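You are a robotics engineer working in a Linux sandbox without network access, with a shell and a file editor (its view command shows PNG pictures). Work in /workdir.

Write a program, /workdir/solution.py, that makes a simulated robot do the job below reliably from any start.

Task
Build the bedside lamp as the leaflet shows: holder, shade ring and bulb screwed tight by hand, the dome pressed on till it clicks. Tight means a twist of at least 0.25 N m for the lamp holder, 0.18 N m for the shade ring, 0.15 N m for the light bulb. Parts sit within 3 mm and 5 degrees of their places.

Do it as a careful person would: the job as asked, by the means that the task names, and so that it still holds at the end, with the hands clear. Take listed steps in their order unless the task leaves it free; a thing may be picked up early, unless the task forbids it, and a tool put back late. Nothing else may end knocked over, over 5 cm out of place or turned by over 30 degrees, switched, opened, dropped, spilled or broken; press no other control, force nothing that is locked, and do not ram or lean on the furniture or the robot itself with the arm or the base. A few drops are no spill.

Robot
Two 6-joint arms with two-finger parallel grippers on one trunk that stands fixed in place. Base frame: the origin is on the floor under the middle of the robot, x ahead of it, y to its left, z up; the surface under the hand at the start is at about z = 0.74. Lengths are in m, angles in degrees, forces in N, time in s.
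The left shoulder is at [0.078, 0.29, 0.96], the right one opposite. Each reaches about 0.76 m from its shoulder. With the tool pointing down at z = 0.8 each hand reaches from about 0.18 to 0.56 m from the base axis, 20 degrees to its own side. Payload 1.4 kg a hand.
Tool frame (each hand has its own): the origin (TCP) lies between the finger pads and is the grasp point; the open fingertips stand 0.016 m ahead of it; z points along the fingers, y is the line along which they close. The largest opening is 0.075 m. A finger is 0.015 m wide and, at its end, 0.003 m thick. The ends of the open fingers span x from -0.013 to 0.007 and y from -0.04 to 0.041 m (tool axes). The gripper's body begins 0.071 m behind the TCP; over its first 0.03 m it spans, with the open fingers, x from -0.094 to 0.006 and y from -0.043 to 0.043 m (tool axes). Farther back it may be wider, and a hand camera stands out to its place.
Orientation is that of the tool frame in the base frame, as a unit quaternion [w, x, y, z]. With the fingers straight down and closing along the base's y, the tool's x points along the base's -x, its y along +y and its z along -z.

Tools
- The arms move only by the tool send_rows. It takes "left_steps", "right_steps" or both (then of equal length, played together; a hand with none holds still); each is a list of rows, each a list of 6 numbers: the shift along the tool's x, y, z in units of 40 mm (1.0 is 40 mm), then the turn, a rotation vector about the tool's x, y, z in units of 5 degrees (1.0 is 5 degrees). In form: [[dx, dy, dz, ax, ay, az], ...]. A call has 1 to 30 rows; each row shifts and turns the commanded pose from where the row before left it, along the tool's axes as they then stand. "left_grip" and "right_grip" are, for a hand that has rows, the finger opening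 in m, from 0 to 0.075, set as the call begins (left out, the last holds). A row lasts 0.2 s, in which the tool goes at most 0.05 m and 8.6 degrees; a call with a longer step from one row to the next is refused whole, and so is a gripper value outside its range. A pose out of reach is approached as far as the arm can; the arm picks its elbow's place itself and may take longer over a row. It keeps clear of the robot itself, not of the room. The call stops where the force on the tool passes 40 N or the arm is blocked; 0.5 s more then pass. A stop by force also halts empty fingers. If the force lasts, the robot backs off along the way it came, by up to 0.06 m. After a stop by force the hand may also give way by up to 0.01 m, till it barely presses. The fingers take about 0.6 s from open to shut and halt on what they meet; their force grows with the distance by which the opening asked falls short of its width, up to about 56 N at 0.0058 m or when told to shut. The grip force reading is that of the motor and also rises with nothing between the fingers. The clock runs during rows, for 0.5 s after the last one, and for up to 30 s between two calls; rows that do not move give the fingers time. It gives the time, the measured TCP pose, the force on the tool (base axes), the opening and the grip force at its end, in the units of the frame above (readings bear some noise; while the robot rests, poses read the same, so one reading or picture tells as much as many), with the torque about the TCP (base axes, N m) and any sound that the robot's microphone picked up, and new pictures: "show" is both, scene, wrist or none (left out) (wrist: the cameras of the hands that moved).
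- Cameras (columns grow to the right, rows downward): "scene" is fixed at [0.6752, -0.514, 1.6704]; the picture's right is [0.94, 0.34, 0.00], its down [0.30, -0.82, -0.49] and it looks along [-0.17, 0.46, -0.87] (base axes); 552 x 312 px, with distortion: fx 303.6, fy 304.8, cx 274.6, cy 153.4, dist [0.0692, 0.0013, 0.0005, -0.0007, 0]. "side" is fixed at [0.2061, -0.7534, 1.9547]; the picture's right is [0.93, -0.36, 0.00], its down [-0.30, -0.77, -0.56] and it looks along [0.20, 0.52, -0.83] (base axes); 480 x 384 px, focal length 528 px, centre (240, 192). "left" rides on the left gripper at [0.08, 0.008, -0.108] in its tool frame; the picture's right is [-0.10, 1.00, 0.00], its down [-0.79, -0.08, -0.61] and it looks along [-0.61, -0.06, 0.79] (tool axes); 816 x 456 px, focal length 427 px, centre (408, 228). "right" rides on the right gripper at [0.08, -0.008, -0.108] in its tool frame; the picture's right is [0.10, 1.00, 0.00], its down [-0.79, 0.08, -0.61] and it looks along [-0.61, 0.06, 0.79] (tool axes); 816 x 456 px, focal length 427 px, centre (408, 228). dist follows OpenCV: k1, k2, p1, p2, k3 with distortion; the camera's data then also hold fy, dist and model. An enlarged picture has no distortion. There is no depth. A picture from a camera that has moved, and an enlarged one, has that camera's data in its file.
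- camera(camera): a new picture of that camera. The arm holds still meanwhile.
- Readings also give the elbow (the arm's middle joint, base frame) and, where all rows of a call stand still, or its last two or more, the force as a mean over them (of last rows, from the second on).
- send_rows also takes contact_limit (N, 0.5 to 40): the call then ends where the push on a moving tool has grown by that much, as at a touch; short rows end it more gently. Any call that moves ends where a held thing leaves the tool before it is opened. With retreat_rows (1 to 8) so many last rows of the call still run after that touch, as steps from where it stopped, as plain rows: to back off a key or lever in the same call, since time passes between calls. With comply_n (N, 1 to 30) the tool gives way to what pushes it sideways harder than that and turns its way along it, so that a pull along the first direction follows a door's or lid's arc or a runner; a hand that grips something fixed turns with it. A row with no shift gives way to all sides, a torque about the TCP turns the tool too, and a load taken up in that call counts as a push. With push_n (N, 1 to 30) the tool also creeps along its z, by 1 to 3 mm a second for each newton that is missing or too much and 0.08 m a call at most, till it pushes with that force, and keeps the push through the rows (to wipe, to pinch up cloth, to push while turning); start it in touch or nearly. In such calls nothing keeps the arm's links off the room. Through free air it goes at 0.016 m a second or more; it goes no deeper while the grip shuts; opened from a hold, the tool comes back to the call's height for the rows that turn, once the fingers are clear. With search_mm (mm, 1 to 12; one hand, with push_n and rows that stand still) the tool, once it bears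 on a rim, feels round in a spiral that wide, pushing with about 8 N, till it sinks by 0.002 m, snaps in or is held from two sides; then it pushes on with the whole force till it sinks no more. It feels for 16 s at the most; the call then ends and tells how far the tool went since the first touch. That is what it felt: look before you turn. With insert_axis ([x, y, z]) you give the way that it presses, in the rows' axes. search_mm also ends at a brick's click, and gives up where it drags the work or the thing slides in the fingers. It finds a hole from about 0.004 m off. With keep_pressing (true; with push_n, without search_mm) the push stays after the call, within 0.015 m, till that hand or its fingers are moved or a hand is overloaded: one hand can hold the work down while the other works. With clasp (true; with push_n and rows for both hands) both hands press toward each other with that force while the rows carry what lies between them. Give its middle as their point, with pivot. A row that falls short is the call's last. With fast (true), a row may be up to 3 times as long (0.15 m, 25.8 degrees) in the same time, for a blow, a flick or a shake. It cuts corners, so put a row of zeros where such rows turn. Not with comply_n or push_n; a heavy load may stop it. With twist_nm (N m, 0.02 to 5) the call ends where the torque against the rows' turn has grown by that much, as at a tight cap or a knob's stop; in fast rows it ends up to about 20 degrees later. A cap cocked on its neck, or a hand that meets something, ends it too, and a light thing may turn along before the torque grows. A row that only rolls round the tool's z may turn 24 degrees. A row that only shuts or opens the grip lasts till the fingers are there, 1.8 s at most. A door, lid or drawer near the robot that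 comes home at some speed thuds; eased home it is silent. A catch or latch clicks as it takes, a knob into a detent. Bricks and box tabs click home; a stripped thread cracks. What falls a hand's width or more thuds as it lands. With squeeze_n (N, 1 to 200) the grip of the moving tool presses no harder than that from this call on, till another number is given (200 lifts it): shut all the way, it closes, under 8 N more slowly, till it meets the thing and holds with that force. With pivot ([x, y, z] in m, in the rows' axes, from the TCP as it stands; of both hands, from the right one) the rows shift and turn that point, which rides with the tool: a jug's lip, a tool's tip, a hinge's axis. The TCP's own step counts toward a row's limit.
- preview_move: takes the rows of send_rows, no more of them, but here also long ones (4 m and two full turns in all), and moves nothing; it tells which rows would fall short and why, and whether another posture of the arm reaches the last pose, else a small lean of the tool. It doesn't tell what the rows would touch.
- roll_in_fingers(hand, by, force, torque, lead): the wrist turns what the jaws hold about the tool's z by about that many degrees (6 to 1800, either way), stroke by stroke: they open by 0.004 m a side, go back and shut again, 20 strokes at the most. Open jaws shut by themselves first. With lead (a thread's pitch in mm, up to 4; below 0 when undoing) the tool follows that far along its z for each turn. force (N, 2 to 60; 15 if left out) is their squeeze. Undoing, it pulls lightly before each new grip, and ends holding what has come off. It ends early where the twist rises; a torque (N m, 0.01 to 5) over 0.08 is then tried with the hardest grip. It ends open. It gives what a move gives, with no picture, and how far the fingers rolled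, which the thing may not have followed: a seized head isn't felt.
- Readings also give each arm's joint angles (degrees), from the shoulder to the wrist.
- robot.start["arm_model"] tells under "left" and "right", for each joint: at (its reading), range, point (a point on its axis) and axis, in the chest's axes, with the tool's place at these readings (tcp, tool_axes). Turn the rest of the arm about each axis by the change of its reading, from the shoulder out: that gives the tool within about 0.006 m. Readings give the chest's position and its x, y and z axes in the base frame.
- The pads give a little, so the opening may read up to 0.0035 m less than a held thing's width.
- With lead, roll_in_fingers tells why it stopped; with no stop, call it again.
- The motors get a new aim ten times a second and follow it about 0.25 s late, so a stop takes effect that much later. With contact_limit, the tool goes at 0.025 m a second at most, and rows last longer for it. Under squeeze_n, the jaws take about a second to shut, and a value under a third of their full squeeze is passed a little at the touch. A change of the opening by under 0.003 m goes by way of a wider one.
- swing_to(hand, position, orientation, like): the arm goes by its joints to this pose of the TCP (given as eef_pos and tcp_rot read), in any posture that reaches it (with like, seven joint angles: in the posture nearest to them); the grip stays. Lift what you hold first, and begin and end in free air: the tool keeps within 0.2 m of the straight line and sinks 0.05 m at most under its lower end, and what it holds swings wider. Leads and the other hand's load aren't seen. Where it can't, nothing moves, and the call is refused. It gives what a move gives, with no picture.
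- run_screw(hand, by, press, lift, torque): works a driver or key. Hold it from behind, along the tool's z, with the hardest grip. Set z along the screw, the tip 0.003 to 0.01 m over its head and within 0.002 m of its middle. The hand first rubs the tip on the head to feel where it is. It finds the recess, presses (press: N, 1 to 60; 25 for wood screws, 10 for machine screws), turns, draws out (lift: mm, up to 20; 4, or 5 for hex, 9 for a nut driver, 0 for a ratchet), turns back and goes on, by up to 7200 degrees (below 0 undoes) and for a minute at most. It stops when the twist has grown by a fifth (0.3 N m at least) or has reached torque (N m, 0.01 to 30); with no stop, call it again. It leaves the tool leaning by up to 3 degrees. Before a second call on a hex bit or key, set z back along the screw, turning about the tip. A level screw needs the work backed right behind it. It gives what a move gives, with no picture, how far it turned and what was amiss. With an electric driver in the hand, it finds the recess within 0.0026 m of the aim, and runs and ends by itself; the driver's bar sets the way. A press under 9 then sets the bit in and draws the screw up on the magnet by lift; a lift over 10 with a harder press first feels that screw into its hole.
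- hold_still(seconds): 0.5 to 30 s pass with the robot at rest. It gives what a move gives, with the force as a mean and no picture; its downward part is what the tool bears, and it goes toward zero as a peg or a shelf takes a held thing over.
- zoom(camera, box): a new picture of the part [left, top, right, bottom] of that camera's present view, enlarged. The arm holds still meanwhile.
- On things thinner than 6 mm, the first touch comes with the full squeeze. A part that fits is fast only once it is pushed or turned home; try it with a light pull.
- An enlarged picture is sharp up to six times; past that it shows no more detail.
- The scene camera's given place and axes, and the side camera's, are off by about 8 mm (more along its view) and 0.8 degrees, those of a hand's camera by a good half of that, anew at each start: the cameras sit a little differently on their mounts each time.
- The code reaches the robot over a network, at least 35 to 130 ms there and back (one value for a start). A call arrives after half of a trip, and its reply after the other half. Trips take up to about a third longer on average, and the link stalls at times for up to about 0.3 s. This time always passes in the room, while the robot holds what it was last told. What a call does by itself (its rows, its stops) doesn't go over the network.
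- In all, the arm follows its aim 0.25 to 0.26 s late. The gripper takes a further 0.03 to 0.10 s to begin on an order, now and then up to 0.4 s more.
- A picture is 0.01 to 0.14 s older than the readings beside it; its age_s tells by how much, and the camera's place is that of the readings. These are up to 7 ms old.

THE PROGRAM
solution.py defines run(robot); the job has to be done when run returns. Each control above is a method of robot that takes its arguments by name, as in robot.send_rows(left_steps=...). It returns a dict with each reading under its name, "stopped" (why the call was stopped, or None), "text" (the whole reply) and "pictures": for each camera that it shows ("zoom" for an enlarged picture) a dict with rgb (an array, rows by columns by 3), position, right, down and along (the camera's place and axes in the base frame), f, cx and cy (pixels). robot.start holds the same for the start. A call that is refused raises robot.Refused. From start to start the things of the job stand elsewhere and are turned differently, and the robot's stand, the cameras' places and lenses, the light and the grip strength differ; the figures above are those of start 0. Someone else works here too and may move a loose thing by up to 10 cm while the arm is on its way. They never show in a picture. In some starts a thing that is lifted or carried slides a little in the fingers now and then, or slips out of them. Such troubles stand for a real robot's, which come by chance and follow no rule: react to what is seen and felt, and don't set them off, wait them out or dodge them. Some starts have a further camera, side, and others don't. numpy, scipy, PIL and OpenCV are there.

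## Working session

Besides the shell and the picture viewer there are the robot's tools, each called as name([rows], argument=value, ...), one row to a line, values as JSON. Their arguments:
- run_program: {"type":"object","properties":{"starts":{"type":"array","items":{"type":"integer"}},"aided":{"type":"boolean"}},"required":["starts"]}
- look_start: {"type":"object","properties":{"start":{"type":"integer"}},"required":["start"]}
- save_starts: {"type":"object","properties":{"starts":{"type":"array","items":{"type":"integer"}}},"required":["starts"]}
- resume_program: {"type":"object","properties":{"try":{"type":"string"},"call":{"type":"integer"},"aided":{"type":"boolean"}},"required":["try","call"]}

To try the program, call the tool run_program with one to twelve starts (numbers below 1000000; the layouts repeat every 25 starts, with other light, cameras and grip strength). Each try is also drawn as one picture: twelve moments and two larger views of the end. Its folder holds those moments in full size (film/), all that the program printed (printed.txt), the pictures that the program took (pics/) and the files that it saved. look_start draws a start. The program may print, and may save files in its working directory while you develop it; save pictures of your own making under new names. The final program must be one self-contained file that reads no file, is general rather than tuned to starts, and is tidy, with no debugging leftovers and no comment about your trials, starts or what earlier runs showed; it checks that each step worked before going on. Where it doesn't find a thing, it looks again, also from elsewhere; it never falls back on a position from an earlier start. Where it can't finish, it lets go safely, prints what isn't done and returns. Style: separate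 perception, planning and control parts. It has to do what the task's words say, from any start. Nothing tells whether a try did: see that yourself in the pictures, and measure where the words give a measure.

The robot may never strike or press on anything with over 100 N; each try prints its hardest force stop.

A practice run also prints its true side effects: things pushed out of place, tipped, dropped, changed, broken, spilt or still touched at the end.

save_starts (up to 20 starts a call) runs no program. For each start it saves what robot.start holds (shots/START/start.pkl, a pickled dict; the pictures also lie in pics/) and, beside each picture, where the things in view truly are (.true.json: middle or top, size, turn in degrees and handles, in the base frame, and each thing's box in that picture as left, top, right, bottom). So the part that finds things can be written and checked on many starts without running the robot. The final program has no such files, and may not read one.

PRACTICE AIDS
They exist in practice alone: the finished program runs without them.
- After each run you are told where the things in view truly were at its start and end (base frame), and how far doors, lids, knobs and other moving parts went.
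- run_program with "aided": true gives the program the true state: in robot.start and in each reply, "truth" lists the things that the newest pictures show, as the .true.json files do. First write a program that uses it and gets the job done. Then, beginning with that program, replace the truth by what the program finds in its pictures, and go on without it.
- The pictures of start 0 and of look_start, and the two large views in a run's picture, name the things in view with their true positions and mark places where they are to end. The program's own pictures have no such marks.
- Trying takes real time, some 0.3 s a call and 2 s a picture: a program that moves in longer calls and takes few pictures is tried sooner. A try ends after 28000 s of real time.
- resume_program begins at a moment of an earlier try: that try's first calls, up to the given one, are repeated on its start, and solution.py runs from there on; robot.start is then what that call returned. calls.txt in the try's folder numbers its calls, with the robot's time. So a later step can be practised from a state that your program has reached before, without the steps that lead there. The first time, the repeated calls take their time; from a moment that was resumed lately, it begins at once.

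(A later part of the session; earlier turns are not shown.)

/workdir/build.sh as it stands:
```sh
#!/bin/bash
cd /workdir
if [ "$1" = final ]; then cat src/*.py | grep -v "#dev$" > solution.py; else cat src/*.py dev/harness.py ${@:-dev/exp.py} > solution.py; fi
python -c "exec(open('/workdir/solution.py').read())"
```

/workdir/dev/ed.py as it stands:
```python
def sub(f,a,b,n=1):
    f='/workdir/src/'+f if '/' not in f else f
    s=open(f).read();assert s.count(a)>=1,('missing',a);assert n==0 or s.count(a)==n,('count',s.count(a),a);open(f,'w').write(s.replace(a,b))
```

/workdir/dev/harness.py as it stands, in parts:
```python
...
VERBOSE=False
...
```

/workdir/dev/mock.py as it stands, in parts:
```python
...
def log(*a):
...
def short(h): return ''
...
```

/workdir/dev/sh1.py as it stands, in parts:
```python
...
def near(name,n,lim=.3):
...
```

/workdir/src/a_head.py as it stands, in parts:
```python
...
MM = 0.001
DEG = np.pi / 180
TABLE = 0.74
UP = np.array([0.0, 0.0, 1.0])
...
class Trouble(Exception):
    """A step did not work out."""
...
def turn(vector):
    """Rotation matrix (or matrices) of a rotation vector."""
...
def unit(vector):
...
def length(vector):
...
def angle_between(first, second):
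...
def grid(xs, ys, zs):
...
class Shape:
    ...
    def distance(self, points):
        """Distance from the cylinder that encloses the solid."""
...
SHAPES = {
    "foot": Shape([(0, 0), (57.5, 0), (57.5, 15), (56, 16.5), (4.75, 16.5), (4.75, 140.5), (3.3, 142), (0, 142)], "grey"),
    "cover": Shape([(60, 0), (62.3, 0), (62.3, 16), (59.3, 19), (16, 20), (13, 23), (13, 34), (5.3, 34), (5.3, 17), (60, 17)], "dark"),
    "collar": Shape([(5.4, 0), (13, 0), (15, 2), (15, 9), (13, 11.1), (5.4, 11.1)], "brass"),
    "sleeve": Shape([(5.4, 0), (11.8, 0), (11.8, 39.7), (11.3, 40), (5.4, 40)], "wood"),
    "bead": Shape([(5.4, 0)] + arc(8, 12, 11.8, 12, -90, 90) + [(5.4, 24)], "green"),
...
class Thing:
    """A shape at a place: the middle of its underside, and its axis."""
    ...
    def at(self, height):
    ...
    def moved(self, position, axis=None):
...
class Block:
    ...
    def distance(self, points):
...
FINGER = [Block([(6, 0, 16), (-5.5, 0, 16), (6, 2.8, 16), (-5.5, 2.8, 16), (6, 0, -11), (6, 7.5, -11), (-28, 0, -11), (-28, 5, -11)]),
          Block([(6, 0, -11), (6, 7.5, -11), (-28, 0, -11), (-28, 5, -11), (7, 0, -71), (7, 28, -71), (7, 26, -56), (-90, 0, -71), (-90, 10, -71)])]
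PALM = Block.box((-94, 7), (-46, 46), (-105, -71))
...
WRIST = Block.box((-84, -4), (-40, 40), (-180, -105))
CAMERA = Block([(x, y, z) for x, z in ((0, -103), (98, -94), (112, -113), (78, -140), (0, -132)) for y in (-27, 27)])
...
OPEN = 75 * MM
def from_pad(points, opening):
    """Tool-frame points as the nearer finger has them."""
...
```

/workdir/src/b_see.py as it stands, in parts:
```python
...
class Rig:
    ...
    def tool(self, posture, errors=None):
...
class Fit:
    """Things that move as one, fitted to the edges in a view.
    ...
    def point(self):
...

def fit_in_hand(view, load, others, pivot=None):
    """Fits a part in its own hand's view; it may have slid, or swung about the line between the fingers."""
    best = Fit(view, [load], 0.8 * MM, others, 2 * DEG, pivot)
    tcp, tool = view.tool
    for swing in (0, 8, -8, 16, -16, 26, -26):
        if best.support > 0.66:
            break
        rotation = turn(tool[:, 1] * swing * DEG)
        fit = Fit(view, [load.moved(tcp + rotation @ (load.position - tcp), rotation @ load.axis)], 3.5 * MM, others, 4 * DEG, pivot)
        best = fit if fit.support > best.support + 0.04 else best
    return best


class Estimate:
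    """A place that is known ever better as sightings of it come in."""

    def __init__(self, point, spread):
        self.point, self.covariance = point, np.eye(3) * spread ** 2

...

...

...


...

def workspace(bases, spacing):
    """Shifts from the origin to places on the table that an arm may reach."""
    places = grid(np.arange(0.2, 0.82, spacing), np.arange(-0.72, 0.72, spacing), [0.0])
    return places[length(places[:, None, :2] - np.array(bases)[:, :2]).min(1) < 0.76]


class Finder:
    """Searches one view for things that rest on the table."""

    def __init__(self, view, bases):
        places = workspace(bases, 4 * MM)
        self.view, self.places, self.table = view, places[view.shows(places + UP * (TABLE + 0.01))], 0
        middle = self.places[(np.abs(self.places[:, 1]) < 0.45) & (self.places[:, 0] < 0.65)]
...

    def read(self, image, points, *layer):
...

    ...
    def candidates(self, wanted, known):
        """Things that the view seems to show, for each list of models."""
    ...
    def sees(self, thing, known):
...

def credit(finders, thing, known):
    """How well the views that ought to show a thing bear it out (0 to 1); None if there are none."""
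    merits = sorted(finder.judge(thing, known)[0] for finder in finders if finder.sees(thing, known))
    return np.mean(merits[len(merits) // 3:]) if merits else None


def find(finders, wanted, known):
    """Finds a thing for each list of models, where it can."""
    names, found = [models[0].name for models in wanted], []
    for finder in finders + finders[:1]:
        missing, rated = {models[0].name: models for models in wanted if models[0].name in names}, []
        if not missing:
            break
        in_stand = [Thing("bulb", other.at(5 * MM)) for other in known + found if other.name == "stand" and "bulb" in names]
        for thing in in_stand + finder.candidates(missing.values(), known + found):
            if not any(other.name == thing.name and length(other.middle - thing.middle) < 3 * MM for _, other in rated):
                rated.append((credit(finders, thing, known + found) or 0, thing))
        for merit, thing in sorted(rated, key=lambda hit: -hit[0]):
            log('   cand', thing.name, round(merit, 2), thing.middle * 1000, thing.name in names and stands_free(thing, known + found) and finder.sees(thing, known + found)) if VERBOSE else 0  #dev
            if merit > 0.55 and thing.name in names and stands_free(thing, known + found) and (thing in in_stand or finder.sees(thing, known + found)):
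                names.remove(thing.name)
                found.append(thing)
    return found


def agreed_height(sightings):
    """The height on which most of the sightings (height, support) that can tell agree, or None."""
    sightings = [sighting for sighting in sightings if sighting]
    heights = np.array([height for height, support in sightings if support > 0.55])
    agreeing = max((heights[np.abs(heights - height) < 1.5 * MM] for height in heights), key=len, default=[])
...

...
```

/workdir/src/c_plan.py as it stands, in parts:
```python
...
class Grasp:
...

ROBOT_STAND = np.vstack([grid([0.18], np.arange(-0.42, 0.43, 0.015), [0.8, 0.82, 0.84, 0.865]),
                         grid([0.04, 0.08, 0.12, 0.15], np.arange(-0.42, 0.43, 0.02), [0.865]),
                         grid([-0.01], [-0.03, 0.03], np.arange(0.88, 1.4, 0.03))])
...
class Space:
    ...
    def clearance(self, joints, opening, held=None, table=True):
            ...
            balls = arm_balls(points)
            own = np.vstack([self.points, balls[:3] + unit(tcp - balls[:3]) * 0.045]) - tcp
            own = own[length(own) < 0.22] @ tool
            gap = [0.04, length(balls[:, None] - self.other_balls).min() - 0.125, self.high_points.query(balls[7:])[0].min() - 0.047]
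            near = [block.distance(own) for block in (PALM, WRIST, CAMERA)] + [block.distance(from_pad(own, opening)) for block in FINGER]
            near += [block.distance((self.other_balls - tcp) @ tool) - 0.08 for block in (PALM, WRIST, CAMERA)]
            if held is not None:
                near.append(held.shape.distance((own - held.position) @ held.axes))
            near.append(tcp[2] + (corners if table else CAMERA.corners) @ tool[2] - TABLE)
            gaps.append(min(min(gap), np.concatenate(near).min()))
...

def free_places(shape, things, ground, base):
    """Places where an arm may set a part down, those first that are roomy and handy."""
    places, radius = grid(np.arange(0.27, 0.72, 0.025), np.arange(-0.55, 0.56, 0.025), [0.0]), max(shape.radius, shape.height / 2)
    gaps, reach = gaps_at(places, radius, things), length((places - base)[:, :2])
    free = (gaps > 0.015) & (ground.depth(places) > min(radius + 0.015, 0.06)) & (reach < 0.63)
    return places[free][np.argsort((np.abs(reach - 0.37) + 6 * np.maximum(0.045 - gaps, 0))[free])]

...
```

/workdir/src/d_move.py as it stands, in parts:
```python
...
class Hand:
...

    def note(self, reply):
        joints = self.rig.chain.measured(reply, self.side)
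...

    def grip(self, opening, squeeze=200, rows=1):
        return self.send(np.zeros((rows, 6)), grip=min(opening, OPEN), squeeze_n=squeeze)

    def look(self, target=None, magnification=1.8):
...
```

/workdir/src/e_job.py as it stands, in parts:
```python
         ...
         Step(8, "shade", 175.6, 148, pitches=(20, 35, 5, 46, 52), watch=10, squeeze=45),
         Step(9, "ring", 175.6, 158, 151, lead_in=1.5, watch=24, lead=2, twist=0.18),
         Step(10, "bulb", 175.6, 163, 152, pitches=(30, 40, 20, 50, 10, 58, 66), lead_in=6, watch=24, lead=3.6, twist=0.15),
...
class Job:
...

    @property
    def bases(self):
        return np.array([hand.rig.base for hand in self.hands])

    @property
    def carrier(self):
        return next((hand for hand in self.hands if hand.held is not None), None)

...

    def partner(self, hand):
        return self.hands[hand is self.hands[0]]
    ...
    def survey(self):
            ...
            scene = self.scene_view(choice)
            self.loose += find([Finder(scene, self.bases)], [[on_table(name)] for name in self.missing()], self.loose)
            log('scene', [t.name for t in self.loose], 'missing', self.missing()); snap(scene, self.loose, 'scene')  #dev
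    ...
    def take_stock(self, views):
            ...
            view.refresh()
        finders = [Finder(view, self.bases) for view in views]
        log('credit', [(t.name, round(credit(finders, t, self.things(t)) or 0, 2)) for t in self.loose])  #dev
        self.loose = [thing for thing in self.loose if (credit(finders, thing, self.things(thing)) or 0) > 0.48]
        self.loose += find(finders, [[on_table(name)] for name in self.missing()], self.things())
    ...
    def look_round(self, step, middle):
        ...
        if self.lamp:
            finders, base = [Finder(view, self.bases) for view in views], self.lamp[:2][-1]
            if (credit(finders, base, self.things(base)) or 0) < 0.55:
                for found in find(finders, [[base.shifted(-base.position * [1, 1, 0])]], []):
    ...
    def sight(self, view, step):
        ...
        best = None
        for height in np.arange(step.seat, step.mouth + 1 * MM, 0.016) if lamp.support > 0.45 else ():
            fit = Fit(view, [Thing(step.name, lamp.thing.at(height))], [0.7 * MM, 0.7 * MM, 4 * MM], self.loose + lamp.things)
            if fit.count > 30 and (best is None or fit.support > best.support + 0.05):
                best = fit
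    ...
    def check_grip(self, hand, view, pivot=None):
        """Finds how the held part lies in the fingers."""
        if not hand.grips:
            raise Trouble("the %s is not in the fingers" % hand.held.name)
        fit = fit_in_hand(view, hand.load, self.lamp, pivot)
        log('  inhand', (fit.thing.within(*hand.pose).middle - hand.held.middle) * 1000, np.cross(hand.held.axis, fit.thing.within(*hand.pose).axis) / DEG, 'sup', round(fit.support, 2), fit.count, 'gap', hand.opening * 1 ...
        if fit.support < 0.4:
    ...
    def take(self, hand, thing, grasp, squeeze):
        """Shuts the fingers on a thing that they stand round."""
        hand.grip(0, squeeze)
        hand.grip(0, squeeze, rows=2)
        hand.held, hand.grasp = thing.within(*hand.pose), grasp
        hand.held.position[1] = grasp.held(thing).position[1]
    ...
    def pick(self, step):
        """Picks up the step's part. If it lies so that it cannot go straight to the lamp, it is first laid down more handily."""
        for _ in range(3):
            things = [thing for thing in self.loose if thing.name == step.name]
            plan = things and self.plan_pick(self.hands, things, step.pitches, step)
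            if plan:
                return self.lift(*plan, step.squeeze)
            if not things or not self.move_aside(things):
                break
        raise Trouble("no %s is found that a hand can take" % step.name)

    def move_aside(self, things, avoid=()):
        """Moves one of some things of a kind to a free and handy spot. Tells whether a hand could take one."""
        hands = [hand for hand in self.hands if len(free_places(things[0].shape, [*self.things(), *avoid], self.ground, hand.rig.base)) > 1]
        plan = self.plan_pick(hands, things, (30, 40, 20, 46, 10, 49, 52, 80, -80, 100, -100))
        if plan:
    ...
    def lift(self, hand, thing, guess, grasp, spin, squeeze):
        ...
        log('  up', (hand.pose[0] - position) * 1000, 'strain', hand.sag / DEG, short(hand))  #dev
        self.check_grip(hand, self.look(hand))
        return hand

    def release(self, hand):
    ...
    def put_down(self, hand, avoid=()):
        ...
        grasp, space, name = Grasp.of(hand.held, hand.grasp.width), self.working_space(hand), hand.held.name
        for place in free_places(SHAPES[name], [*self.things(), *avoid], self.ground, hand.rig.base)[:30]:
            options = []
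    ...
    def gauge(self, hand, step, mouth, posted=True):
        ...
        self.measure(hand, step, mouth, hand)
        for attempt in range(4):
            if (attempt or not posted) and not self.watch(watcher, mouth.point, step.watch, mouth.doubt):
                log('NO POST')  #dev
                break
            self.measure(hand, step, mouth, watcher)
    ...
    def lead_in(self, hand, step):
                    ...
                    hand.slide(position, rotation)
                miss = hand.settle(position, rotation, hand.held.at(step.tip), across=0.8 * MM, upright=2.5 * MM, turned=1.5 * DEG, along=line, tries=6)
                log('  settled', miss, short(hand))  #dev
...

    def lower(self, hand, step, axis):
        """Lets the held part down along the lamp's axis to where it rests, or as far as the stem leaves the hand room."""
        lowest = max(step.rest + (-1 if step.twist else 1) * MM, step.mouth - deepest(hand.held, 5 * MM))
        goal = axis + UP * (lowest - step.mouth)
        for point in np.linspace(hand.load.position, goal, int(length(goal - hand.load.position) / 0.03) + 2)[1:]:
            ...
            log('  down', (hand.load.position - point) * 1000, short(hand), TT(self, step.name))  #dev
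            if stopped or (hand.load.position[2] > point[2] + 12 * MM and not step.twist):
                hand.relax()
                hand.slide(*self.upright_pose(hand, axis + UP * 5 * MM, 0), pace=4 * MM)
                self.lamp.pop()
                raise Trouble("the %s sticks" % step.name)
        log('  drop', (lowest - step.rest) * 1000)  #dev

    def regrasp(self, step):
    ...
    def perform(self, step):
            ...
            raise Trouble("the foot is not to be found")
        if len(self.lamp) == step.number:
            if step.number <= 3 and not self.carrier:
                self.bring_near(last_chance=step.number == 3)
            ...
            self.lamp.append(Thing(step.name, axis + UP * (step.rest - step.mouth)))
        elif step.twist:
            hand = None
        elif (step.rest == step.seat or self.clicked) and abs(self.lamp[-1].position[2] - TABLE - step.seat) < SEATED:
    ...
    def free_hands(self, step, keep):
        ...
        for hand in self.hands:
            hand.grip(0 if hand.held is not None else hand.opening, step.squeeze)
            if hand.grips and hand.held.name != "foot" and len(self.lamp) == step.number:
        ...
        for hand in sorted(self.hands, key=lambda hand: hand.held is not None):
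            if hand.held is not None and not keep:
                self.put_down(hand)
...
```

View /workdir/view/a.png

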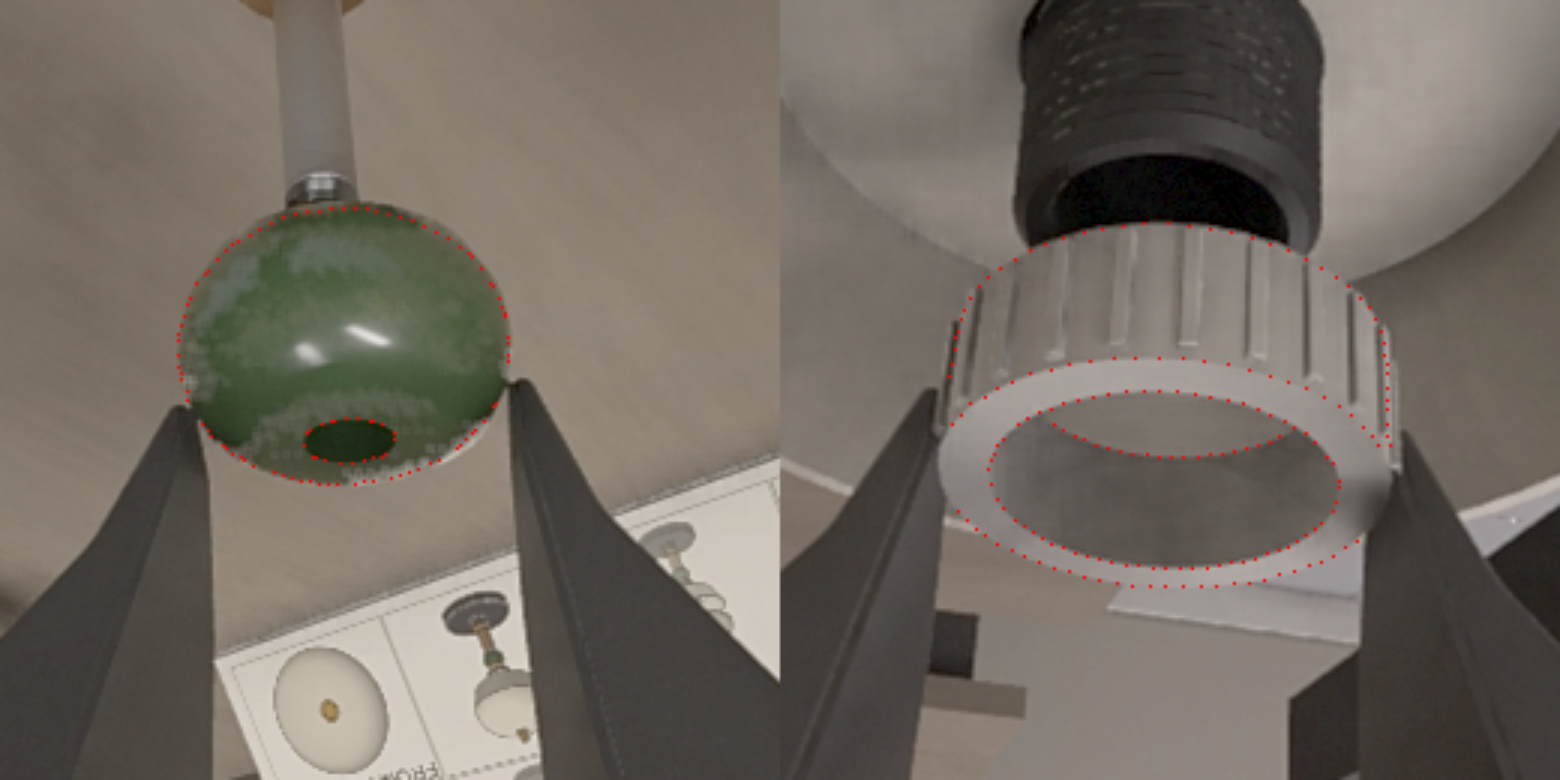

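```bash
cd /workdir; cat > /tmp/e1.py <<'E'
exec(open('/workdir/dev/ed.py').read())
s=open('/workdir/src/b_see.py').read()
a=s.index('def fit_in_hand');b=s.index('class Estimate')
sub('b_see.py',s[a:b],'''def fit_in_hand(view, load, others, pivot=None):
    """Fits a part in its own hand's view; it may have slid down, or swung about the line between the fingers."""
    first = Fit(view, [load], 0.8 * MM, others, 2 * DEG, pivot)
    if first.support > 0.66 and length(first.thing.middle - load.middle) < 2 * MM:
        return first
    (tcp, tool), merit, best = view.tool, first.support + 0.04, first
    for swing in (0, 5, -5, 12, -12, 20, -20, 30, -30):
        rotation = turn(tool[:, 1] * swing * DEG)
        for slip in np.arange(0, 17, 4) * MM if merit < 0.82 else ():
            fit = Fit(view, [load.moved(tcp + rotation @ (load.position - tcp) - UP * slip, rotation @ load.axis)], 2 * MM, others, 4 * DEG, pivot)
            rating = fit.support * min(fit.count / (0.8 * first.count + 1), 1) - 0.2 * angle_between(fit.thing.axis, load.axis)
            if rating > merit:
                merit, best = rating, fit
    return best


''')
s=open('/workdir/src/b_see.py').read()
a=s.index('def credit(');b=s.index('def agreed_height')
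sub('b_see.py',s[a:b],'''def credit(finders, thing, known):
    """How well the views that ought to show a thing bear it out (0 to 1); a lone witness among several counts less."""
    merits = sorted(finder.judge(thing, known)[0] for finder in finders if finder.sees(thing, known))
    return np.mean(merits[len(merits) // 3:] or [0]) * (0.85 if len(merits) == 1 < len(finders) else 1)


def find(finders, wanted, known):
    """Finds a thing for each list of models, where it can. Doubtful finds are taken only once all views have been searched."""
    names, found, doubtful = [models[0].name for models in wanted], [], []
    for number, finder in enumerate(finders + finders[:1] * 2):
        missing, rated, late = {models[0].name: models for models in wanted if models[0].name in names}, [], number >= len(finders)
        if not missing:
            break
        in_stand = [Thing("bulb", other.at(5 * MM)) for other in known + found if other.name == "stand"]
        for thing in in_stand + finder.candidates(missing.values(), known + found) + doubtful * late:
            if thing.name in names and not any(other.name == thing.name and length(other.middle - thing.middle) < 3 * MM for _, other in rated):
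                rated.append((credit(finders, thing, known + found), thing))
        for merit, thing in sorted(rated, key=lambda hit: -hit[0]):
            log('   cand', thing.name, round(merit, 2), thing.middle * 1000, thing.name in names and stands_free(thing, known + found)) if VERBOSE else 0  #dev
            if merit > 0.55 and thing.name in names and stands_free(thing, known + found) and any(other.sees(thing, known + found) for other in finders):
                if merit > 0.72 or late:
                    names.remove(thing.name)
                    found.append(thing)
                else:
                    doubtful.append(thing)
    return found


''')
sub('b_see.py','''def workspace(bases, spacing):
    """Shifts from the origin to places on the table that an arm may reach."""
    places = grid(np.arange(0.2, 0.82, spacing), np.arange(-0.72, 0.72, spacing), [0.0])
''','''def workspace(bases, spacing):
    """Shifts from the origin to places on the table that an arm may reach."""
    places = grid(np.arange(0.172, 0.82, spacing), np.arange(-0.72, 0.72, spacing), [0.0])
''')
sub('b_see.py','''    """Searches one view for things that rest on the table."""

    def __init__(self, view, bases):
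        places = workspace(bases, 4 * MM)
''','''    """Searches one view for things that rest at some places of the table."""

    def __init__(self, view, places):
''')
sub('e_job.py','''    def partner(self, hand):''','''    def finders(self, views):
        """Finders for the places within reach; once the things have been seen, for those not far from where they stood."""
        places = workspace(self.bases, 4 * MM)
        return [Finder(view, places[self.ground.depth(places) > -0.2] if self.lamp else places) for view in views]

    def partner(self, hand):''')
sub('e_job.py','find([Finder(scene, self.bases)], ','find(self.finders([scene]), ')
sub('e_job.py','finders = [Finder(view, self.bases) for view in views]','finders = self.finders(views)')
sub('e_job.py','finders, base = [Finder(view, self.bases) for view in views], ','finders, base = self.finders(views), ')
sub('e_job.py','round(credit(finders, t, self.things(t)) or 0, 2)','round(float(credit(finders, t, self.things(t))), 2)')
sub('e_job.py','(credit(finders, thing, self.things(thing)) or 0) > 0.48','credit(finders, thing, self.things(thing)) > 0.48')
sub('e_job.py','(credit(finders, base, self.things(base)) or 0) < 0.55','credit(finders, base, self.things(base)) < 0.55')
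E
python /tmp/e1.py; grep -n "Finder(" dev/*.py src/*.py | cut -c1-140; cat dev/mock.py
```

```text
dev/det1.py:8:    F=Finder(v,[r.base for r in rigs]);Ts=true_things(tr)
dev/det2.py:8:    Fs=[Finder(v,bases) for v in V];VERBOSE=len(sys.argv)>2
dev/exp_survey.py:6:        job.loose += find([Finder(scene, job.bases)], [[on_table(name)] for name in job.missing()], job.loose)
src/e_job.py:63:        return [Finder(view, places[self.ground.depth(places) > -0.2] if self.lamp else places) for view in views]
exec(open('/workdir/dev/load.py').read())
import sys,json
QUIET=[True]
_log=log
def log(*a):
    if not QUIET[0] or str(a[0]).startswith(('DRAG','TROUBLE','NO POST','!!')): _log('   ',*a)
def snap(*a): pass
def short(h): return ''
def TT(*a): return ''
def kd(*a): pass
def on_trouble(job,step,trouble):
    import traceback
    _log('    TROUBLE',step.name,trouble,[f.name+':'+str(f.lineno) for f in traceback.extract_tb(trouble.__traceback__)]);dump(job,'/tmp/mock%d.pkl'%job.s);raise SystemExit
class Counting: 
    Refused=KeyError
    def __init__(s,start): s.start=start
JOB=[None]
def follow(self,path,rest=2,strain=None,**o):
    path=np.atleast_2d(path);job=JOB[0]
    if 'grip' in o: self.opening=o['grip']
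    room=np.minimum(path-self.rig.chain.limits[0],self.rig.chain.limits[1]-path).min()
    if room<1.5*DEG: log('!! limit',self.side,job.now,round(room/DEG,1),path[np.minimum(path-self.rig.chain.limits[0],self.rig.chain.limits[1]-path).min(1).argmin()]/DEG)
    if path[:,2].min()<22*DEG: log('!! stretched',self.side,job.now,path[:,2].min()/DEG)
    job.rows+=len(path)+rest+4
    but=[] if self.held is None else job.lamp
    caller=sys._getframe(1).f_code.co_name
    if caller!='travel':
        gap=job.space(self,*but).clearance(path[::2],self.opening,None,table=False).min()
        if gap<(-1 if job.now in ('cover','ring') else 2)*MM: log('!! gap',self.side,job.now,caller,sys._getframe(2).f_code.co_name,round(gap*1000,1))
    self.joints=self.aim=path[-1]
def settle(self,position,rotation,*a,**k): self.slide(position,rotation);return 0
def sink(self,depth,push=0): self.slide(self.pose[0]-UP*depth);return True
def grip(self,opening,squeeze=200,rows=1): self.opening=opening
def take(self,hand,thing,grasp,squeeze):
    hand.opening=grasp.width;hand.held,hand.grasp=thing.within(*hand.pose),grasp
def gauge(self,hand,step,mouth,posted=True):
    watcher=self.partner(hand);eye=watcher.rig.camera(watcher.posture)[0]
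    if not posted:
        ray=mouth.point-hand.rig.camera(hand.posture)[0]
        if not self.watch(watcher,mouth.point,step.watch,ray): log('NO POST',step.name)
        else:
            e=mouth.point-watcher.rig.camera(watcher.posture)[0];self.note.append('w%.0f/%.0f'%(length(e)*100,abs(np.sin(bearing(e)-bearing(ray)))*10))
def stroke(self,hand,step,spins,goal,push=0.0):
    grasp=Grasp.of(hand.held,hand.grasp.width)
    spin = spins[0] + wrap(bearing(np.cross(hand.pose[1][:, 1], UP)) - spins[0])
    hand.wind(grasp,self.lamp[-1].shifted(-UP*1.5*MM),spin,spins[-1],step.lead)
    self.k+=1;self.note.append('%s%d'%(hand.side[0],round((spin-spins[-1])/DEG)));self.lamp[-1]=self.on_lamp(step.name,step.seat)
    return spins[-1],(0.0,0.0,0.15,0.5)[min(self.k,3)]
Hand.follow=follow;Hand.settle=settle;Hand.sink=sink;Hand.grip=grip;Hand.relax=Hand.recount=lambda s:False;Hand.bear_down=lambda s,p:setattr(s,"clicked",True)
Job.take=take;Job.gauge=gauge;Job.stroke=stroke
Job.look=Job.learn=Job.place_lamp=Job.check_grip=lambda s,*a:None
Job.refit=lambda s,view,thing,guess,spread:guess
Job.sight=lambda s,view,step:(step.seat,1)
def free_hands(self,step,keep):
    self.now='free';real_free(self,step,keep)
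real_free=Job.free_hands;Job.free_hands=free_hands
_perform=Job.perform
def perform(self,step):
    self.now=step.name;self.k=0;self.note.append(step.name[:3]+':');_perform(self,step)
Job.perform=perform
_pp=Job.plan_pick
def plan_pick(self,*a,**k):
    r=_pp(self,*a,**k);self.note.append('none' if not r else '%s%.0f'%(r[0].side[0].upper(),np.arccos(-r[3].rotation[2,2])/DEG));return r
Job.plan_pick=plan_pick
def layout(s):
    T=truth(s);out=[]
    for t in T:
        if t['name'] in NAMES:
            n=NAMES[t['name']]
            if t['tilt']>30:
                m=lying_poses(n)[20];out.append(m.shifted(np.array(t['centre'])*[1,1,0]))
            else: out.append(Thing(n,t['centre'][:2]+[t['foot_top_z'][0]]))
    return out
def mock(s):
    t0=time.time()
    start=pickle.load(open(f'/workdir/shots/{s}/start.pkl','rb'));job=JOB[0]=Job(Counting(start));job.s=s;job.rows=0;job.note=[];job.now='start'
    things=layout(s);job.lamp=[t for t in things if t.name=='foot'];job.loose=[t for t in things if t.name!='foot'];job.ground.extend(things,job.bases);job.scene_pose=1
    _log('start',s,job.missing())
    for h in job.hands: h.joints=h.aim=PARKED.copy()
    try:
        job.build();job.free_hands(STEPS[-1],False)
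    except SystemExit: pass
    _log('   ',' '.join(job.note),'| R',length((job.bases-job.lamp[0].position)[:,:2])*100,'cpu',round(time.time()-t0),'rows',job.rows)
if __name__=='__main__':
    for s in (map(int,sys.argv[1:]) if len(sys.argv)>1 else range(25)): mock(s)
```

```bash
cd /workdir; cat > /tmp/e2.py <<'E'
exec(open('/workdir/dev/ed.py').read())
# ring lead-in, lag check for all parts, taking a screwed part off again
sub('e_job.py','Step(9, "ring", 175.6, 158, 151, lead_in=1.5, watch=24','Step(9, "ring", 175.6, 158, 151, lead_in=3.7, watch=24')
sub('e_job.py','''            if stopped or (hand.load.position[2] > point[2] + 12 * MM and not step.twist):
                hand.relax()
                hand.slide(*self.upright_pose(hand, axis + UP * 5 * MM, 0), pace=4 * MM)
                self.lamp.pop()
                raise Trouble("the %s sticks" % step.name)
        log('  drop', (lowest - step.rest) * 1000)  #dev
''','''            if stopped or hand.load.position[2] > point[2] + 12 * MM:
                self.take_off(hand, step, axis)
                raise Trouble("the %s sticks" % step.name)
        log('  drop', (lowest - step.rest) * 1000)  #dev

    def take_off(self, hand, step, mouth):
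        """Lifts the held part off the lamp."""
        hand.relax()
        hand.slide(*self.upright_pose(hand, mouth + UP * 8 * MM, 0), pace=4 * MM)
        self.lamp.pop()
''')
sub('e_job.py','self.take_off(hand, step, axis)','self.take_off(hand, mouth)')
sub('e_job.py','def take_off(self, hand, step, mouth)','def take_off(self, hand, mouth)')
sub('e_job.py','def lower(self, hand, step, axis):','def lower(self, hand, step, mouth):')
sub('e_job.py','goal = axis + UP * (lowest - step.mouth)','goal = mouth + UP * (lowest - step.mouth)')
s=open('/workdir/src/e_job.py').read()
a=s.index('        if len(self.lamp) == step.number:\n            if step.number <= 3');b=s.index('        if step.twist:\n            seated = False')
sub('e_job.py',s[a:b],'''        if step.twist and len(self.lamp) > step.number and self.lamp[-1].position[2] > TABLE + step.rest + 2 * SEATED:
            self.take_off(self.regrasp(step)[0], self.lamp[-1].position * [1, 1, 0] + UP * (TABLE + step.mouth))
        if len(self.lamp) == step.number:
            if step.number <= 3 and not self.carrier:
                self.bring_near(last_chance=step.number == 3)
            hand = self.carrier or self.pick(step)
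            mouth, spins = self.lead_in(hand, step)
            self.lamp.append(Thing(step.name, mouth + UP * (step.rest - step.mouth)))
        elif step.twist:
            hand = None
        elif (step.rest == step.seat or self.clicked) and abs(self.lamp[-1].position[2] - TABLE - step.seat) < SEATED:
            self.lamp[-1] = self.on_lamp(step.name, step.seat)
            return
        else:
            hand = self.regrasp(step)[0]
            mouth = self.lamp[-1].position * [1, 1, 0] + UP * (TABLE + step.mouth)
        if hand:
            self.lower(hand, step, mouth)
''')
sub('e_job.py','''        for attempt in range(4):
            for _ in range(6):
                offset, line = hand.load.at(step.tip) - mouth.point, hand.fall / hand.fall[2]
                if length(offset - line * offset[2]) < 1.1 * MM and''','''        for tolerance in np.array([1.1, 0.9, 0.8, 0.8, 0.8]) * MM:
            for _ in range(6):
                offset, line = hand.load.at(step.tip) - mouth.point, hand.fall / hand.fall[2]
                if length(offset - line * offset[2]) < tolerance and''')
sub('e_job.py','across=0.8 * MM, upright=2.5 * MM','across=0.73 * tolerance, upright=2.5 * MM')
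# a part on top of the lamp
sub('e_job.py','''        for height in np.arange(step.seat, step.mouth + 1 * MM, 0.016) if lamp.support > 0.45 else ():
            fit = Fit(view, [Thing(step.name, lamp.thing.at(height))], [0.7 * MM, 0.7 * MM, 4 * MM], self.loose + lamp.things)
''','''        for height in np.linspace(step.seat, step.mouth, int((step.mouth - step.seat) / 0.016 + 1.5)) if lamp.support > 0.45 else ():
            aside = (1.5 if height > step.mouth - MM else 0.7) * MM
            fit = Fit(view, [Thing(step.name, lamp.thing.at(height))], [aside, aside, 4 * MM], self.loose + lamp.things)
''')
# backward leaning grasps
sub('e_job.py','(30, 40, 20, 46, 10, 49, 52, 80, -80, 100, -100)','(30, 40, 20, 46, 10, 49, 52, -20, -30, -40, 80, -80, 100, -100)')
# a part that has slid
sub('d_move.py','''    def note(self, reply):''','''    @property
    def holds_well(self):
        """Whether the held part still lies about as it was grasped."""
        meant = self.grasp.held(self.held)
        return length(self.held.middle - meant.middle) < 6 * MM and angle_between(self.held.axis, meant.axis) < 12 * DEG

    def note(self, reply):''')
sub('e_job.py','''        self.check_grip(hand, self.look(hand))
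        return hand
''','''        self.check_grip(hand, self.look(hand))
        return hand
''')
sub('e_job.py','''            if plan:
                return self.lift(*plan, step.squeeze)
            if not things or not self.move_aside(things):
                break
''','''            if plan:
                hand = self.lift(*plan, step.squeeze)
                if hand.holds_well:
                    return hand
                log('SLID', step.name)  #dev
                self.put_down(hand)
            elif not things or not self.move_aside(things):
                break
''')
sub('e_job.py','''If it lies so that it cannot go straight to the lamp, it is first laid down more handily."""
        for _ in range(3):''','''If it cannot go straight to the lamp, or slides in the fingers, it is laid down and taken anew."""
        for _ in range(4):''')
sub('e_job.py','if hand.held is not None and not keep:','if hand.held is not None and not (keep and hand.holds_well):')
sub('c_plan.py','''def free_places(shape, things, ground, base):
    """Places where an arm may set a part down, those first that are roomy and handy."""''','''def free_places(thing, things, ground, base):
    """Places where an arm may set a thing down, those first that are roomy, handy and near to it."""''')
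sub('c_plan.py','max(shape.radius, shape.height / 2)\n    gaps, reach = gaps_at(places, radius, things), length((places - base)[:, :2])',
 'max(thing.shape.radius, thing.shape.height / 2)\n    gaps, reach, way = gaps_at(places, radius, things), length((places - base)[:, :2]), length((places - thing.middle)[:, :2])')
sub('c_plan.py','np.argsort((np.abs(reach - 0.37) + 6 * np.maximum(0.045 - gaps, 0))[free])','np.argsort((np.abs(reach - 0.37) + 6 * np.maximum(0.045 - gaps, 0) + 0.5 * way)[free])')
sub('e_job.py','free_places(things[0].shape, ','free_places(things[0], ')
sub('e_job.py','free_places(SHAPES[name], ','free_places(hand.load, ')
# the arm's own base
sub('c_plan.py','''            own = np.vstack([self.points, balls[:3] + unit(tcp - balls[:3]) * 0.045]) - tcp
            own = own[length(own) < 0.22] @ tool
''','''            own, base = self.points - tcp, (np.vstack([balls[0] - UP * 0.04, balls[:3]]) - tcp) @ tool
            own = own[length(own) < 0.22] @ tool
''')
sub('c_plan.py','''            if held is not None:
                near.append(held.shape.distance((own - held.position) @ held.axes))
''','''            near += [block.distance(base) - 0.055 for block in (PALM, WRIST, CAMERA)] + [block.distance(from_pad(base, opening)) - 0.055 for block in FINGER]
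            if held is not None:
                near += [held.shape.distance((points - held.position) @ held.axes) - radius for points, radius in ((own, 0), (base, 0.055))]
''')
sub('c_plan.py','grid([0.18], np.arange(-0.42, 0.43, 0.015)','grid([0.18], np.arange(-0.435, 0.44, 0.015)')
sub('c_plan.py','np.arange(-0.42, 0.43, 0.02), [0.865]','np.arange(-0.44, 0.45, 0.02), [0.865]')
# the fingers are waited for
sub('d_move.py','''    def grip(self, opening, squeeze=200, rows=1):
        return self.send(np.zeros((rows, 6)), grip=min(opening, OPEN), squeeze_n=squeeze)
''','''    def grip(self, opening, squeeze=200):
        """Moves the fingers, and waits till they are there or have come to rest on something."""
        self.send(np.zeros((1, 6)), grip=opening, squeeze_n=squeeze)
        for _ in range(4):
            before = self.opening
            if opening and abs(opening - before) < 2 * MM:
                break
            self.send(np.zeros((2, 6)))
            if abs(self.opening - before) < 0.7 * MM:
                break
''')
sub('e_job.py','''        hand.grip(0, squeeze)
        hand.grip(0, squeeze, rows=2)
''','''        hand.grip(0, squeeze)
''')
sub('e_job.py','''        if not hand.grips:
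            self.release(hand)
            raise Trouble("the fingers missed''','''        if not hand.grips:
            log('  gap', short(hand))  #dev
            self.release(hand)
            raise Trouble("the fingers missed''')
sub('e_job.py','hand.grip(0 if hand.held is not None else hand.opening, step.squeeze)','hand.grip(0 if hand.held is not None else min(hand.opening, OPEN), step.squeeze)')
E
python /tmp/e2.py; ./build.sh; (OMP_NUM_THREADS=1 python dev/mock.py $(seq 0 12) > /tmp/m1.txt 2>&1 &) ; OMP_NUM_THREADS=1 timeout 570 python dev/mock.py 17 15 $(seq 13 14) 16 $(seq 18 24) > /tmp/m2.txt 2>&1; cat /tmp/m1.txt /tmp/m2.txt
```

```text
start 0 []
    DRAG left [622. 121. 740.] [432. -39. 740.] 17
    cov: L44 w28/10 col: L30 w33/10 sle: L30 w33/10 bea: L30 w33/10 col: L30 w33/10 spa: L30 w33/10 hol: L30 w33/10 l126 r174 r66 sha: R29 w39/10 rin: R40 w33/8 r144 r174 r66 bul: R30 w33/9 r126 r150 r66 dom: R40 w28/10 | R [50.3 45.3] cpu 40 rows 3369
start 1 []
    DRAG right [592. -75. 740.] [542. -35. 740.] 6
    DRAG right [541.5 -33.5 740. ] [421.5 -33.5 740. ] 11
    cov: R44 w28/10 col: L40 w33/10 sle: R30 L30 w28/10 bea: R30 w33/10 col: L30 w33/10 spa: L30 w33/10 hol: R30 w28/8 r162 r174 r66 sha: R29 w39/10 rin: R30 w39/8 r150 r174 r66 bul: R30 w33/9 r126 r150 r66 dom: R40 w24/10 | R [49.1 44.9] cpu 38 rows 3746
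start 2 []
    DRAG right [594. -22. 740.] [414. -22. 740.] 11
    cov: R44 w28/10 col: L30 w33/10 sle: L30 w33/10 bea: L30 w33/10 col: L30 w33/10 spa: L30 w33/9 hol: R30 w28/8 r156 r174 r66 sha: R29 w39/10 rin: L30 w39/8 l138 r174 r66 bul: R30 w33/9 r120 r156 r66 dom: R40 w24/10 | R [47.7 45. ] cpu 38 rows 3451
start 3 []
    DRAG right [ 528. -125.  740.] [458. -95. 740.] 6
    DRAG right [457.7 -93.8 740. ] [427.7 -63.8 740. ] 4
    cov: L44 w28/10 col: L30 w33/10 sle: R30 w28/10 bea: L30 w33/10 col: R30 w33/10 spa: L30 w33/10 hol: R30 w33/8 r168 r180 r66 sha: R29 w39/10 rin: R30 w39/7 r156 r216 r66 bul: L40 w39/9 l102 r156 r66 dom: R40 w28/10 | R [51.6 43.7] cpu 38 rows 3782
start 4 []
    DRAG right [674. -45. 740.] [554.  45. 740.] 11
    DRAG left [553.2  46.6 740. ] [433.2  56.6 740. ] 9
    cov: L44 w28/10 col: L30 w33/10 sle: L30 w33/10 bea: L30 w33/10 col: L30 w33/10 spa: R30 w33/10 hol: R30 w28/10 r114 l180 l66 sha: R29 w39/10 rin: R30 w33/9 r96 l180 l66 bul: R40 w33/10 r102 l156 l66 dom: R40 w24/10 | R [44.6 51.5] cpu 32 rows 3640
start 5 []
    DRAG right [459. -64. 740.] [429. -64. 740.] 3
    cov: L44 w28/10 col: L30 w33/10 sle: L30 w33/10 bea: R40 w33/10 col: L46 w33/10 spa: L30 w33/10 hol: R30 w33/8 r168 r180 r66 sha: R29 w24/10 rin: R30 w39/8 r156 r216 r66 bul: R30 w39/9 r132 r156 r66 dom: R40 w24/10 | R [51.7 43.8] cpu 37 rows 3374
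start 6 []
    DRAG left [600.  12. 740.] [520. 142. 740.] 12
    DRAG left [520.7 143.2 740. ] [430.7  63.2 740. ] 9
    cov: L44 w28/10 col: L30 w33/10 sle: L30 w33/10 bea: R30 w33/10 col: L30 w33/10 spa: R30 w33/10 hol: R30 w28/10 r108 l180 l66 sha: R29 w39/10 rin: R30 w39/10 r96 l180 l66 bul: L40 w39/8 l132 l156 l66 dom: R40 w28/10 | R [44.  51.8] cpu 38 rows 3654
start 7 []
    DRAG left [590.   2. 740.] [500. -78. 740.] 9
    DRAG right [499.1 -79.4 740. ] [409.1 -19.4 740. ] 9
    cov: L44 w28/10 col: L30 w33/9 sle: L30 w28/9 bea: L30 w33/10 col: L30 w33/10 spa: R30 w33/10 hol: R30 w28/8 r156 r174 r66 sha: R29 w39/10 rin: R30 w33/8 r144 r174 r66 bul: L30 w33/10 l114 r156 r66 dom: R40 w24/10 | R [47.2 44.8] cpu 37 rows 3621
start 8 []
    DRAG right [ 640. -125.  740.] [430. -35. 740.] 17
    cov: L44 w28/10 col: R30 w33/10 sle: R30 w33/10 bea: L30 w33/10 col: L40 w33/10 spa: L30 w33/10 hol: R30 w28/7 r162 r174 r66 sha: R29 w39/10 rin: R30 w39/8 r144 r174 r66 bul: R30 w33/9 r126 r150 r66 dom: R40 w24/10 | R [49.8 45.5] cpu 34 rows 3454
start 9 []
    DRAG right [ 570. -153.  740.] [ 480. -173.  740.] 6
    cov: L44 w28/10 col: R30 w33/10 sle: L46 w33/10 bea: R40 w33/10 col: R30 w33/10 spa: R30 w33/10 hol: R30 w28/7 r162 r180 r66 sha: R29 w45/10 rin: R30 w45/9 r150 r216 r66 bul: R30 w33/9 r126 r162 r66 dom: R40 w28/10 | R [63.2 43.9] cpu 29 rows 3521
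start 10 []
    DRAG right [ 516. -117.  740.] [436. -57. 740.] 7
    cov: L44 w28/10 col: L30 w33/10 sle: L30 w33/10 bea: L46 w33/10 col: L30 w33/10 spa: L46 w33/10 hol: R30 w28/7 r156 r174 r66 sha: R29 w39/10 rin: R30 w39/8 r144 r180 r66 bul: R30 w33/9 r120 r156 r66 dom: R40 w24/10 | R [51.7 44.8] cpu 27 rows 3278
start 11 []
    DRAG left [706.  -9. 740.] [596. -39. 740.] 8
    DRAG right [595.2 -40.7 740. ] [455.2 -80.7 740. ] 14
start 17 []
    DRAG left [472.  25. 740.] [442.  45. 740.] 3
    cov: R44 w28/10 col: L30 w33/10 sle: L30 w33/10 bea: R46 w33/10 col: L30 w33/10 spa: R30 w33/10 hol: R30 w28/9 r114 l168 l66 sha: R29 w39/10 rin: R30 w39/10 r96 l168 l66 bul: R40 w33/10 r102 l150 l66 dom: R50 w28/10 | R [46.  51.6] cpu 35 rows 3541
start 15 []
    DRAG left [533. 191. 740.] [423. 111. 740.] 9
    cov: L44 w28/10 col: L30 w33/10 sle: L30 w33/10 bea: L30 w33/10 col: R30 w33/10 spa: R30 w33/10 hol: L30 w33/8 l180 l192 l66 sha: R29 w39/9 rin: R40 w39/10 r90 l192 l66 bul: L30 w39/7 l144 l168 l66 dom: R40 w24/10 | R [40.9 54.7] cpu 33 rows 3468
start 13 []
    DRAG right [571. -48. 740.] [481. -88. 740.] 9
    DRAG right [480.7 -86.7 740. ] [470.7 -26.7 740. ] 6
    cov: L44 w28/10 col: L30 w33/10 sle: L30 w33/10 bea: L30 w33/10 col: L40 w33/10 spa: L30 w33/10 hol: R30 w33/9 r138 r150 r66 sha: R29 w39/10 rin: R30 w39/9 r120 r150 r66 bul: R30 w33/10 r96 r132 r66 dom: R40 w24/10 | R [52.3 49.3] cpu 32 rows 3379
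start 14 []
    DRAG right [457. -85. 740.] [407.  15. 740.] 9
    cov: L44 w28/10 col: L30 w33/10 sle: L30 w33/10 bea: R30 w33/10 col: L30 w33/10 spa: L30 w33/10 hol: L30 w33/9 l156 l174 l66 sha: R29 w39/10 rin: R30 w33/8 r138 l216 l66 bul: R30 w33/9 r114 l156 l66 dom: R40 w24/10 | R [44.8 46.9] cpu 38 rows 3568
start 16 []
    DRAG left [658.  70. 740.] [458. 100. 740.] 13
    DRAG left [457.7  98.8 740. ] [407.7 108.8 740. ] 6
    cov: L44 w28/10 col: L30 w33/10 sle: R30 w33/10 bea: L30 w33/10 col: R30 w33/10 spa: L30 w33/10 hol: L30 w33/8 l180 l198 l66 sha: R29 w39/10 rin: R40 w39/10 r102 l198 l66 bul: R40 w33/10 r84 l174 l66 dom: R40 w24/10 | R [39.7 53.6] cpu 35 rows 3707
start 18 []
    DRAG left [459. 172. 740.] [399.  92. 740.] 7
    cov: L44 w28/10 col: L30 w33/10 sle: L30 w33/10 bea: L52 w33/10 col: R30 w33/9 spa: L30 w33/10 hol: R30 w28/9 r114 l198 l66 sha: R29 w39/10 rin: R30 w39/10 r96 l204 l66 bul: R40 w33/10 r102 l174 l66 dom: R40 w24/10 | R [39.8 51.7] cpu 41 rows 3306
start 19 []
    DRAG right [576. -92. 740.] [ 496. -112.  740.] 7
    DRAG right [ 495.7 -110.7  740. ] [ 475.7 -110.7  740. ] 3
    cov: R44 w33/10 col: R30 w33/10 sle: R30 w33/10 bea: R30 w33/10 col: L40 w33/10 spa: L40 w33/10 hol: R30 w28/8 r156 r174 r66 sha: R29 w39/10 rin: R30 w45/9 r144 r174 r66 bul: R30 w33/9 r120 r150 r66 dom: R40 w24/10 | R [58.3 45.7] cpu 43 rows 3449
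start 20 []
    DRAG left [ 321. -145.  740.] [ 361. -115.  740.] 4
    cov: R44 w28/10 col: L30 w33/8 sle: L30 w28/9 bea: R30 w33/10 col: R30 w33/10 spa: R30 w33/10 hol: L40 w33/10 l126 r192 r66 sha: R29 w39/10 rin: R30 w33/7 r180 r204 r66 bul: R30 w33/7 r150 r186 r66 dom: R40 w24/10 | R [51.3 35.5] cpu 32 rows 3352
start 21 []
    DRAG right [ 623. -113.  740.] [ 443. -183.  740.] 13
    DRAG right [ 442.9 -181.9  740. ] [412.9 -81.9 740. ] 8
    cov: R44 w28/10 col: L30 w33/10 sle: L30 w33/10 bea: L30 w33/10 col: L30 w33/10 spa: L30 w33/10 hol: R30 w28/7 r174 r192 r66 sha: R29 w39/10 rin: R30 w33/4 r162 r216 r66 bul: R30 w39/8 r138 r168 r66 dom: R40 w28/10 | R [51.9 41.5] cpu 32 rows 3430
start 22 []
    DRAG right [500. -80. 740.] [430. -60. 740.] 5
    cov: L44 w28/10 col: L30 w33/10 sle: L30 w33/10 bea: L30 w33/10 col: L46 w33/10 spa: R30 w33/10 hol: R30 w28/7 r168 r180 r66 sha: R29 w39/10 rin: L30 w39/10 l96 r180 r66 bul: R30 w39/9 r132 r156 r66 dom: R40 w28/10 | R [51.5 44.1] cpu 29 rows 3428
start 23 []
    DRAG left [472.  13. 740.] [432.  53. 740.] 5
    cov: L44 w28/10 col: L30 w33/10 sle: L30 w33/10 bea: L30 w33/10 col: L30 w33/10 spa: R30 w33/10 hol: R30 w28/9 r120 l174 l66 sha: R29 w39/10 rin: R30 w39/10 r102 l180 l66 bul: R40 w33/10 r102 l156 l66 dom: R40 w28/10 | R [44.7 51.2] cpu 29 rows 3485
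start 24 []
    DRAG right [ 422. -104.  740.] [432. -54. 740.] 4
    cov: L44 w28/10 col: L30 w33/10 sle: R30 w28/10 bea: L30 w33/10 col: R40 w33/10 spa: L30 w33/10 hol: R30 w28/7 r162 r180 r66 sha: R29 w39/10 rin: R30 w39/8 r150 r180 r66 bul: none R80 R58 w28/8 r138 r156 r66 dom: R40 w24/10 | R [51.2 44.6] cpu 30 rows 3583
```

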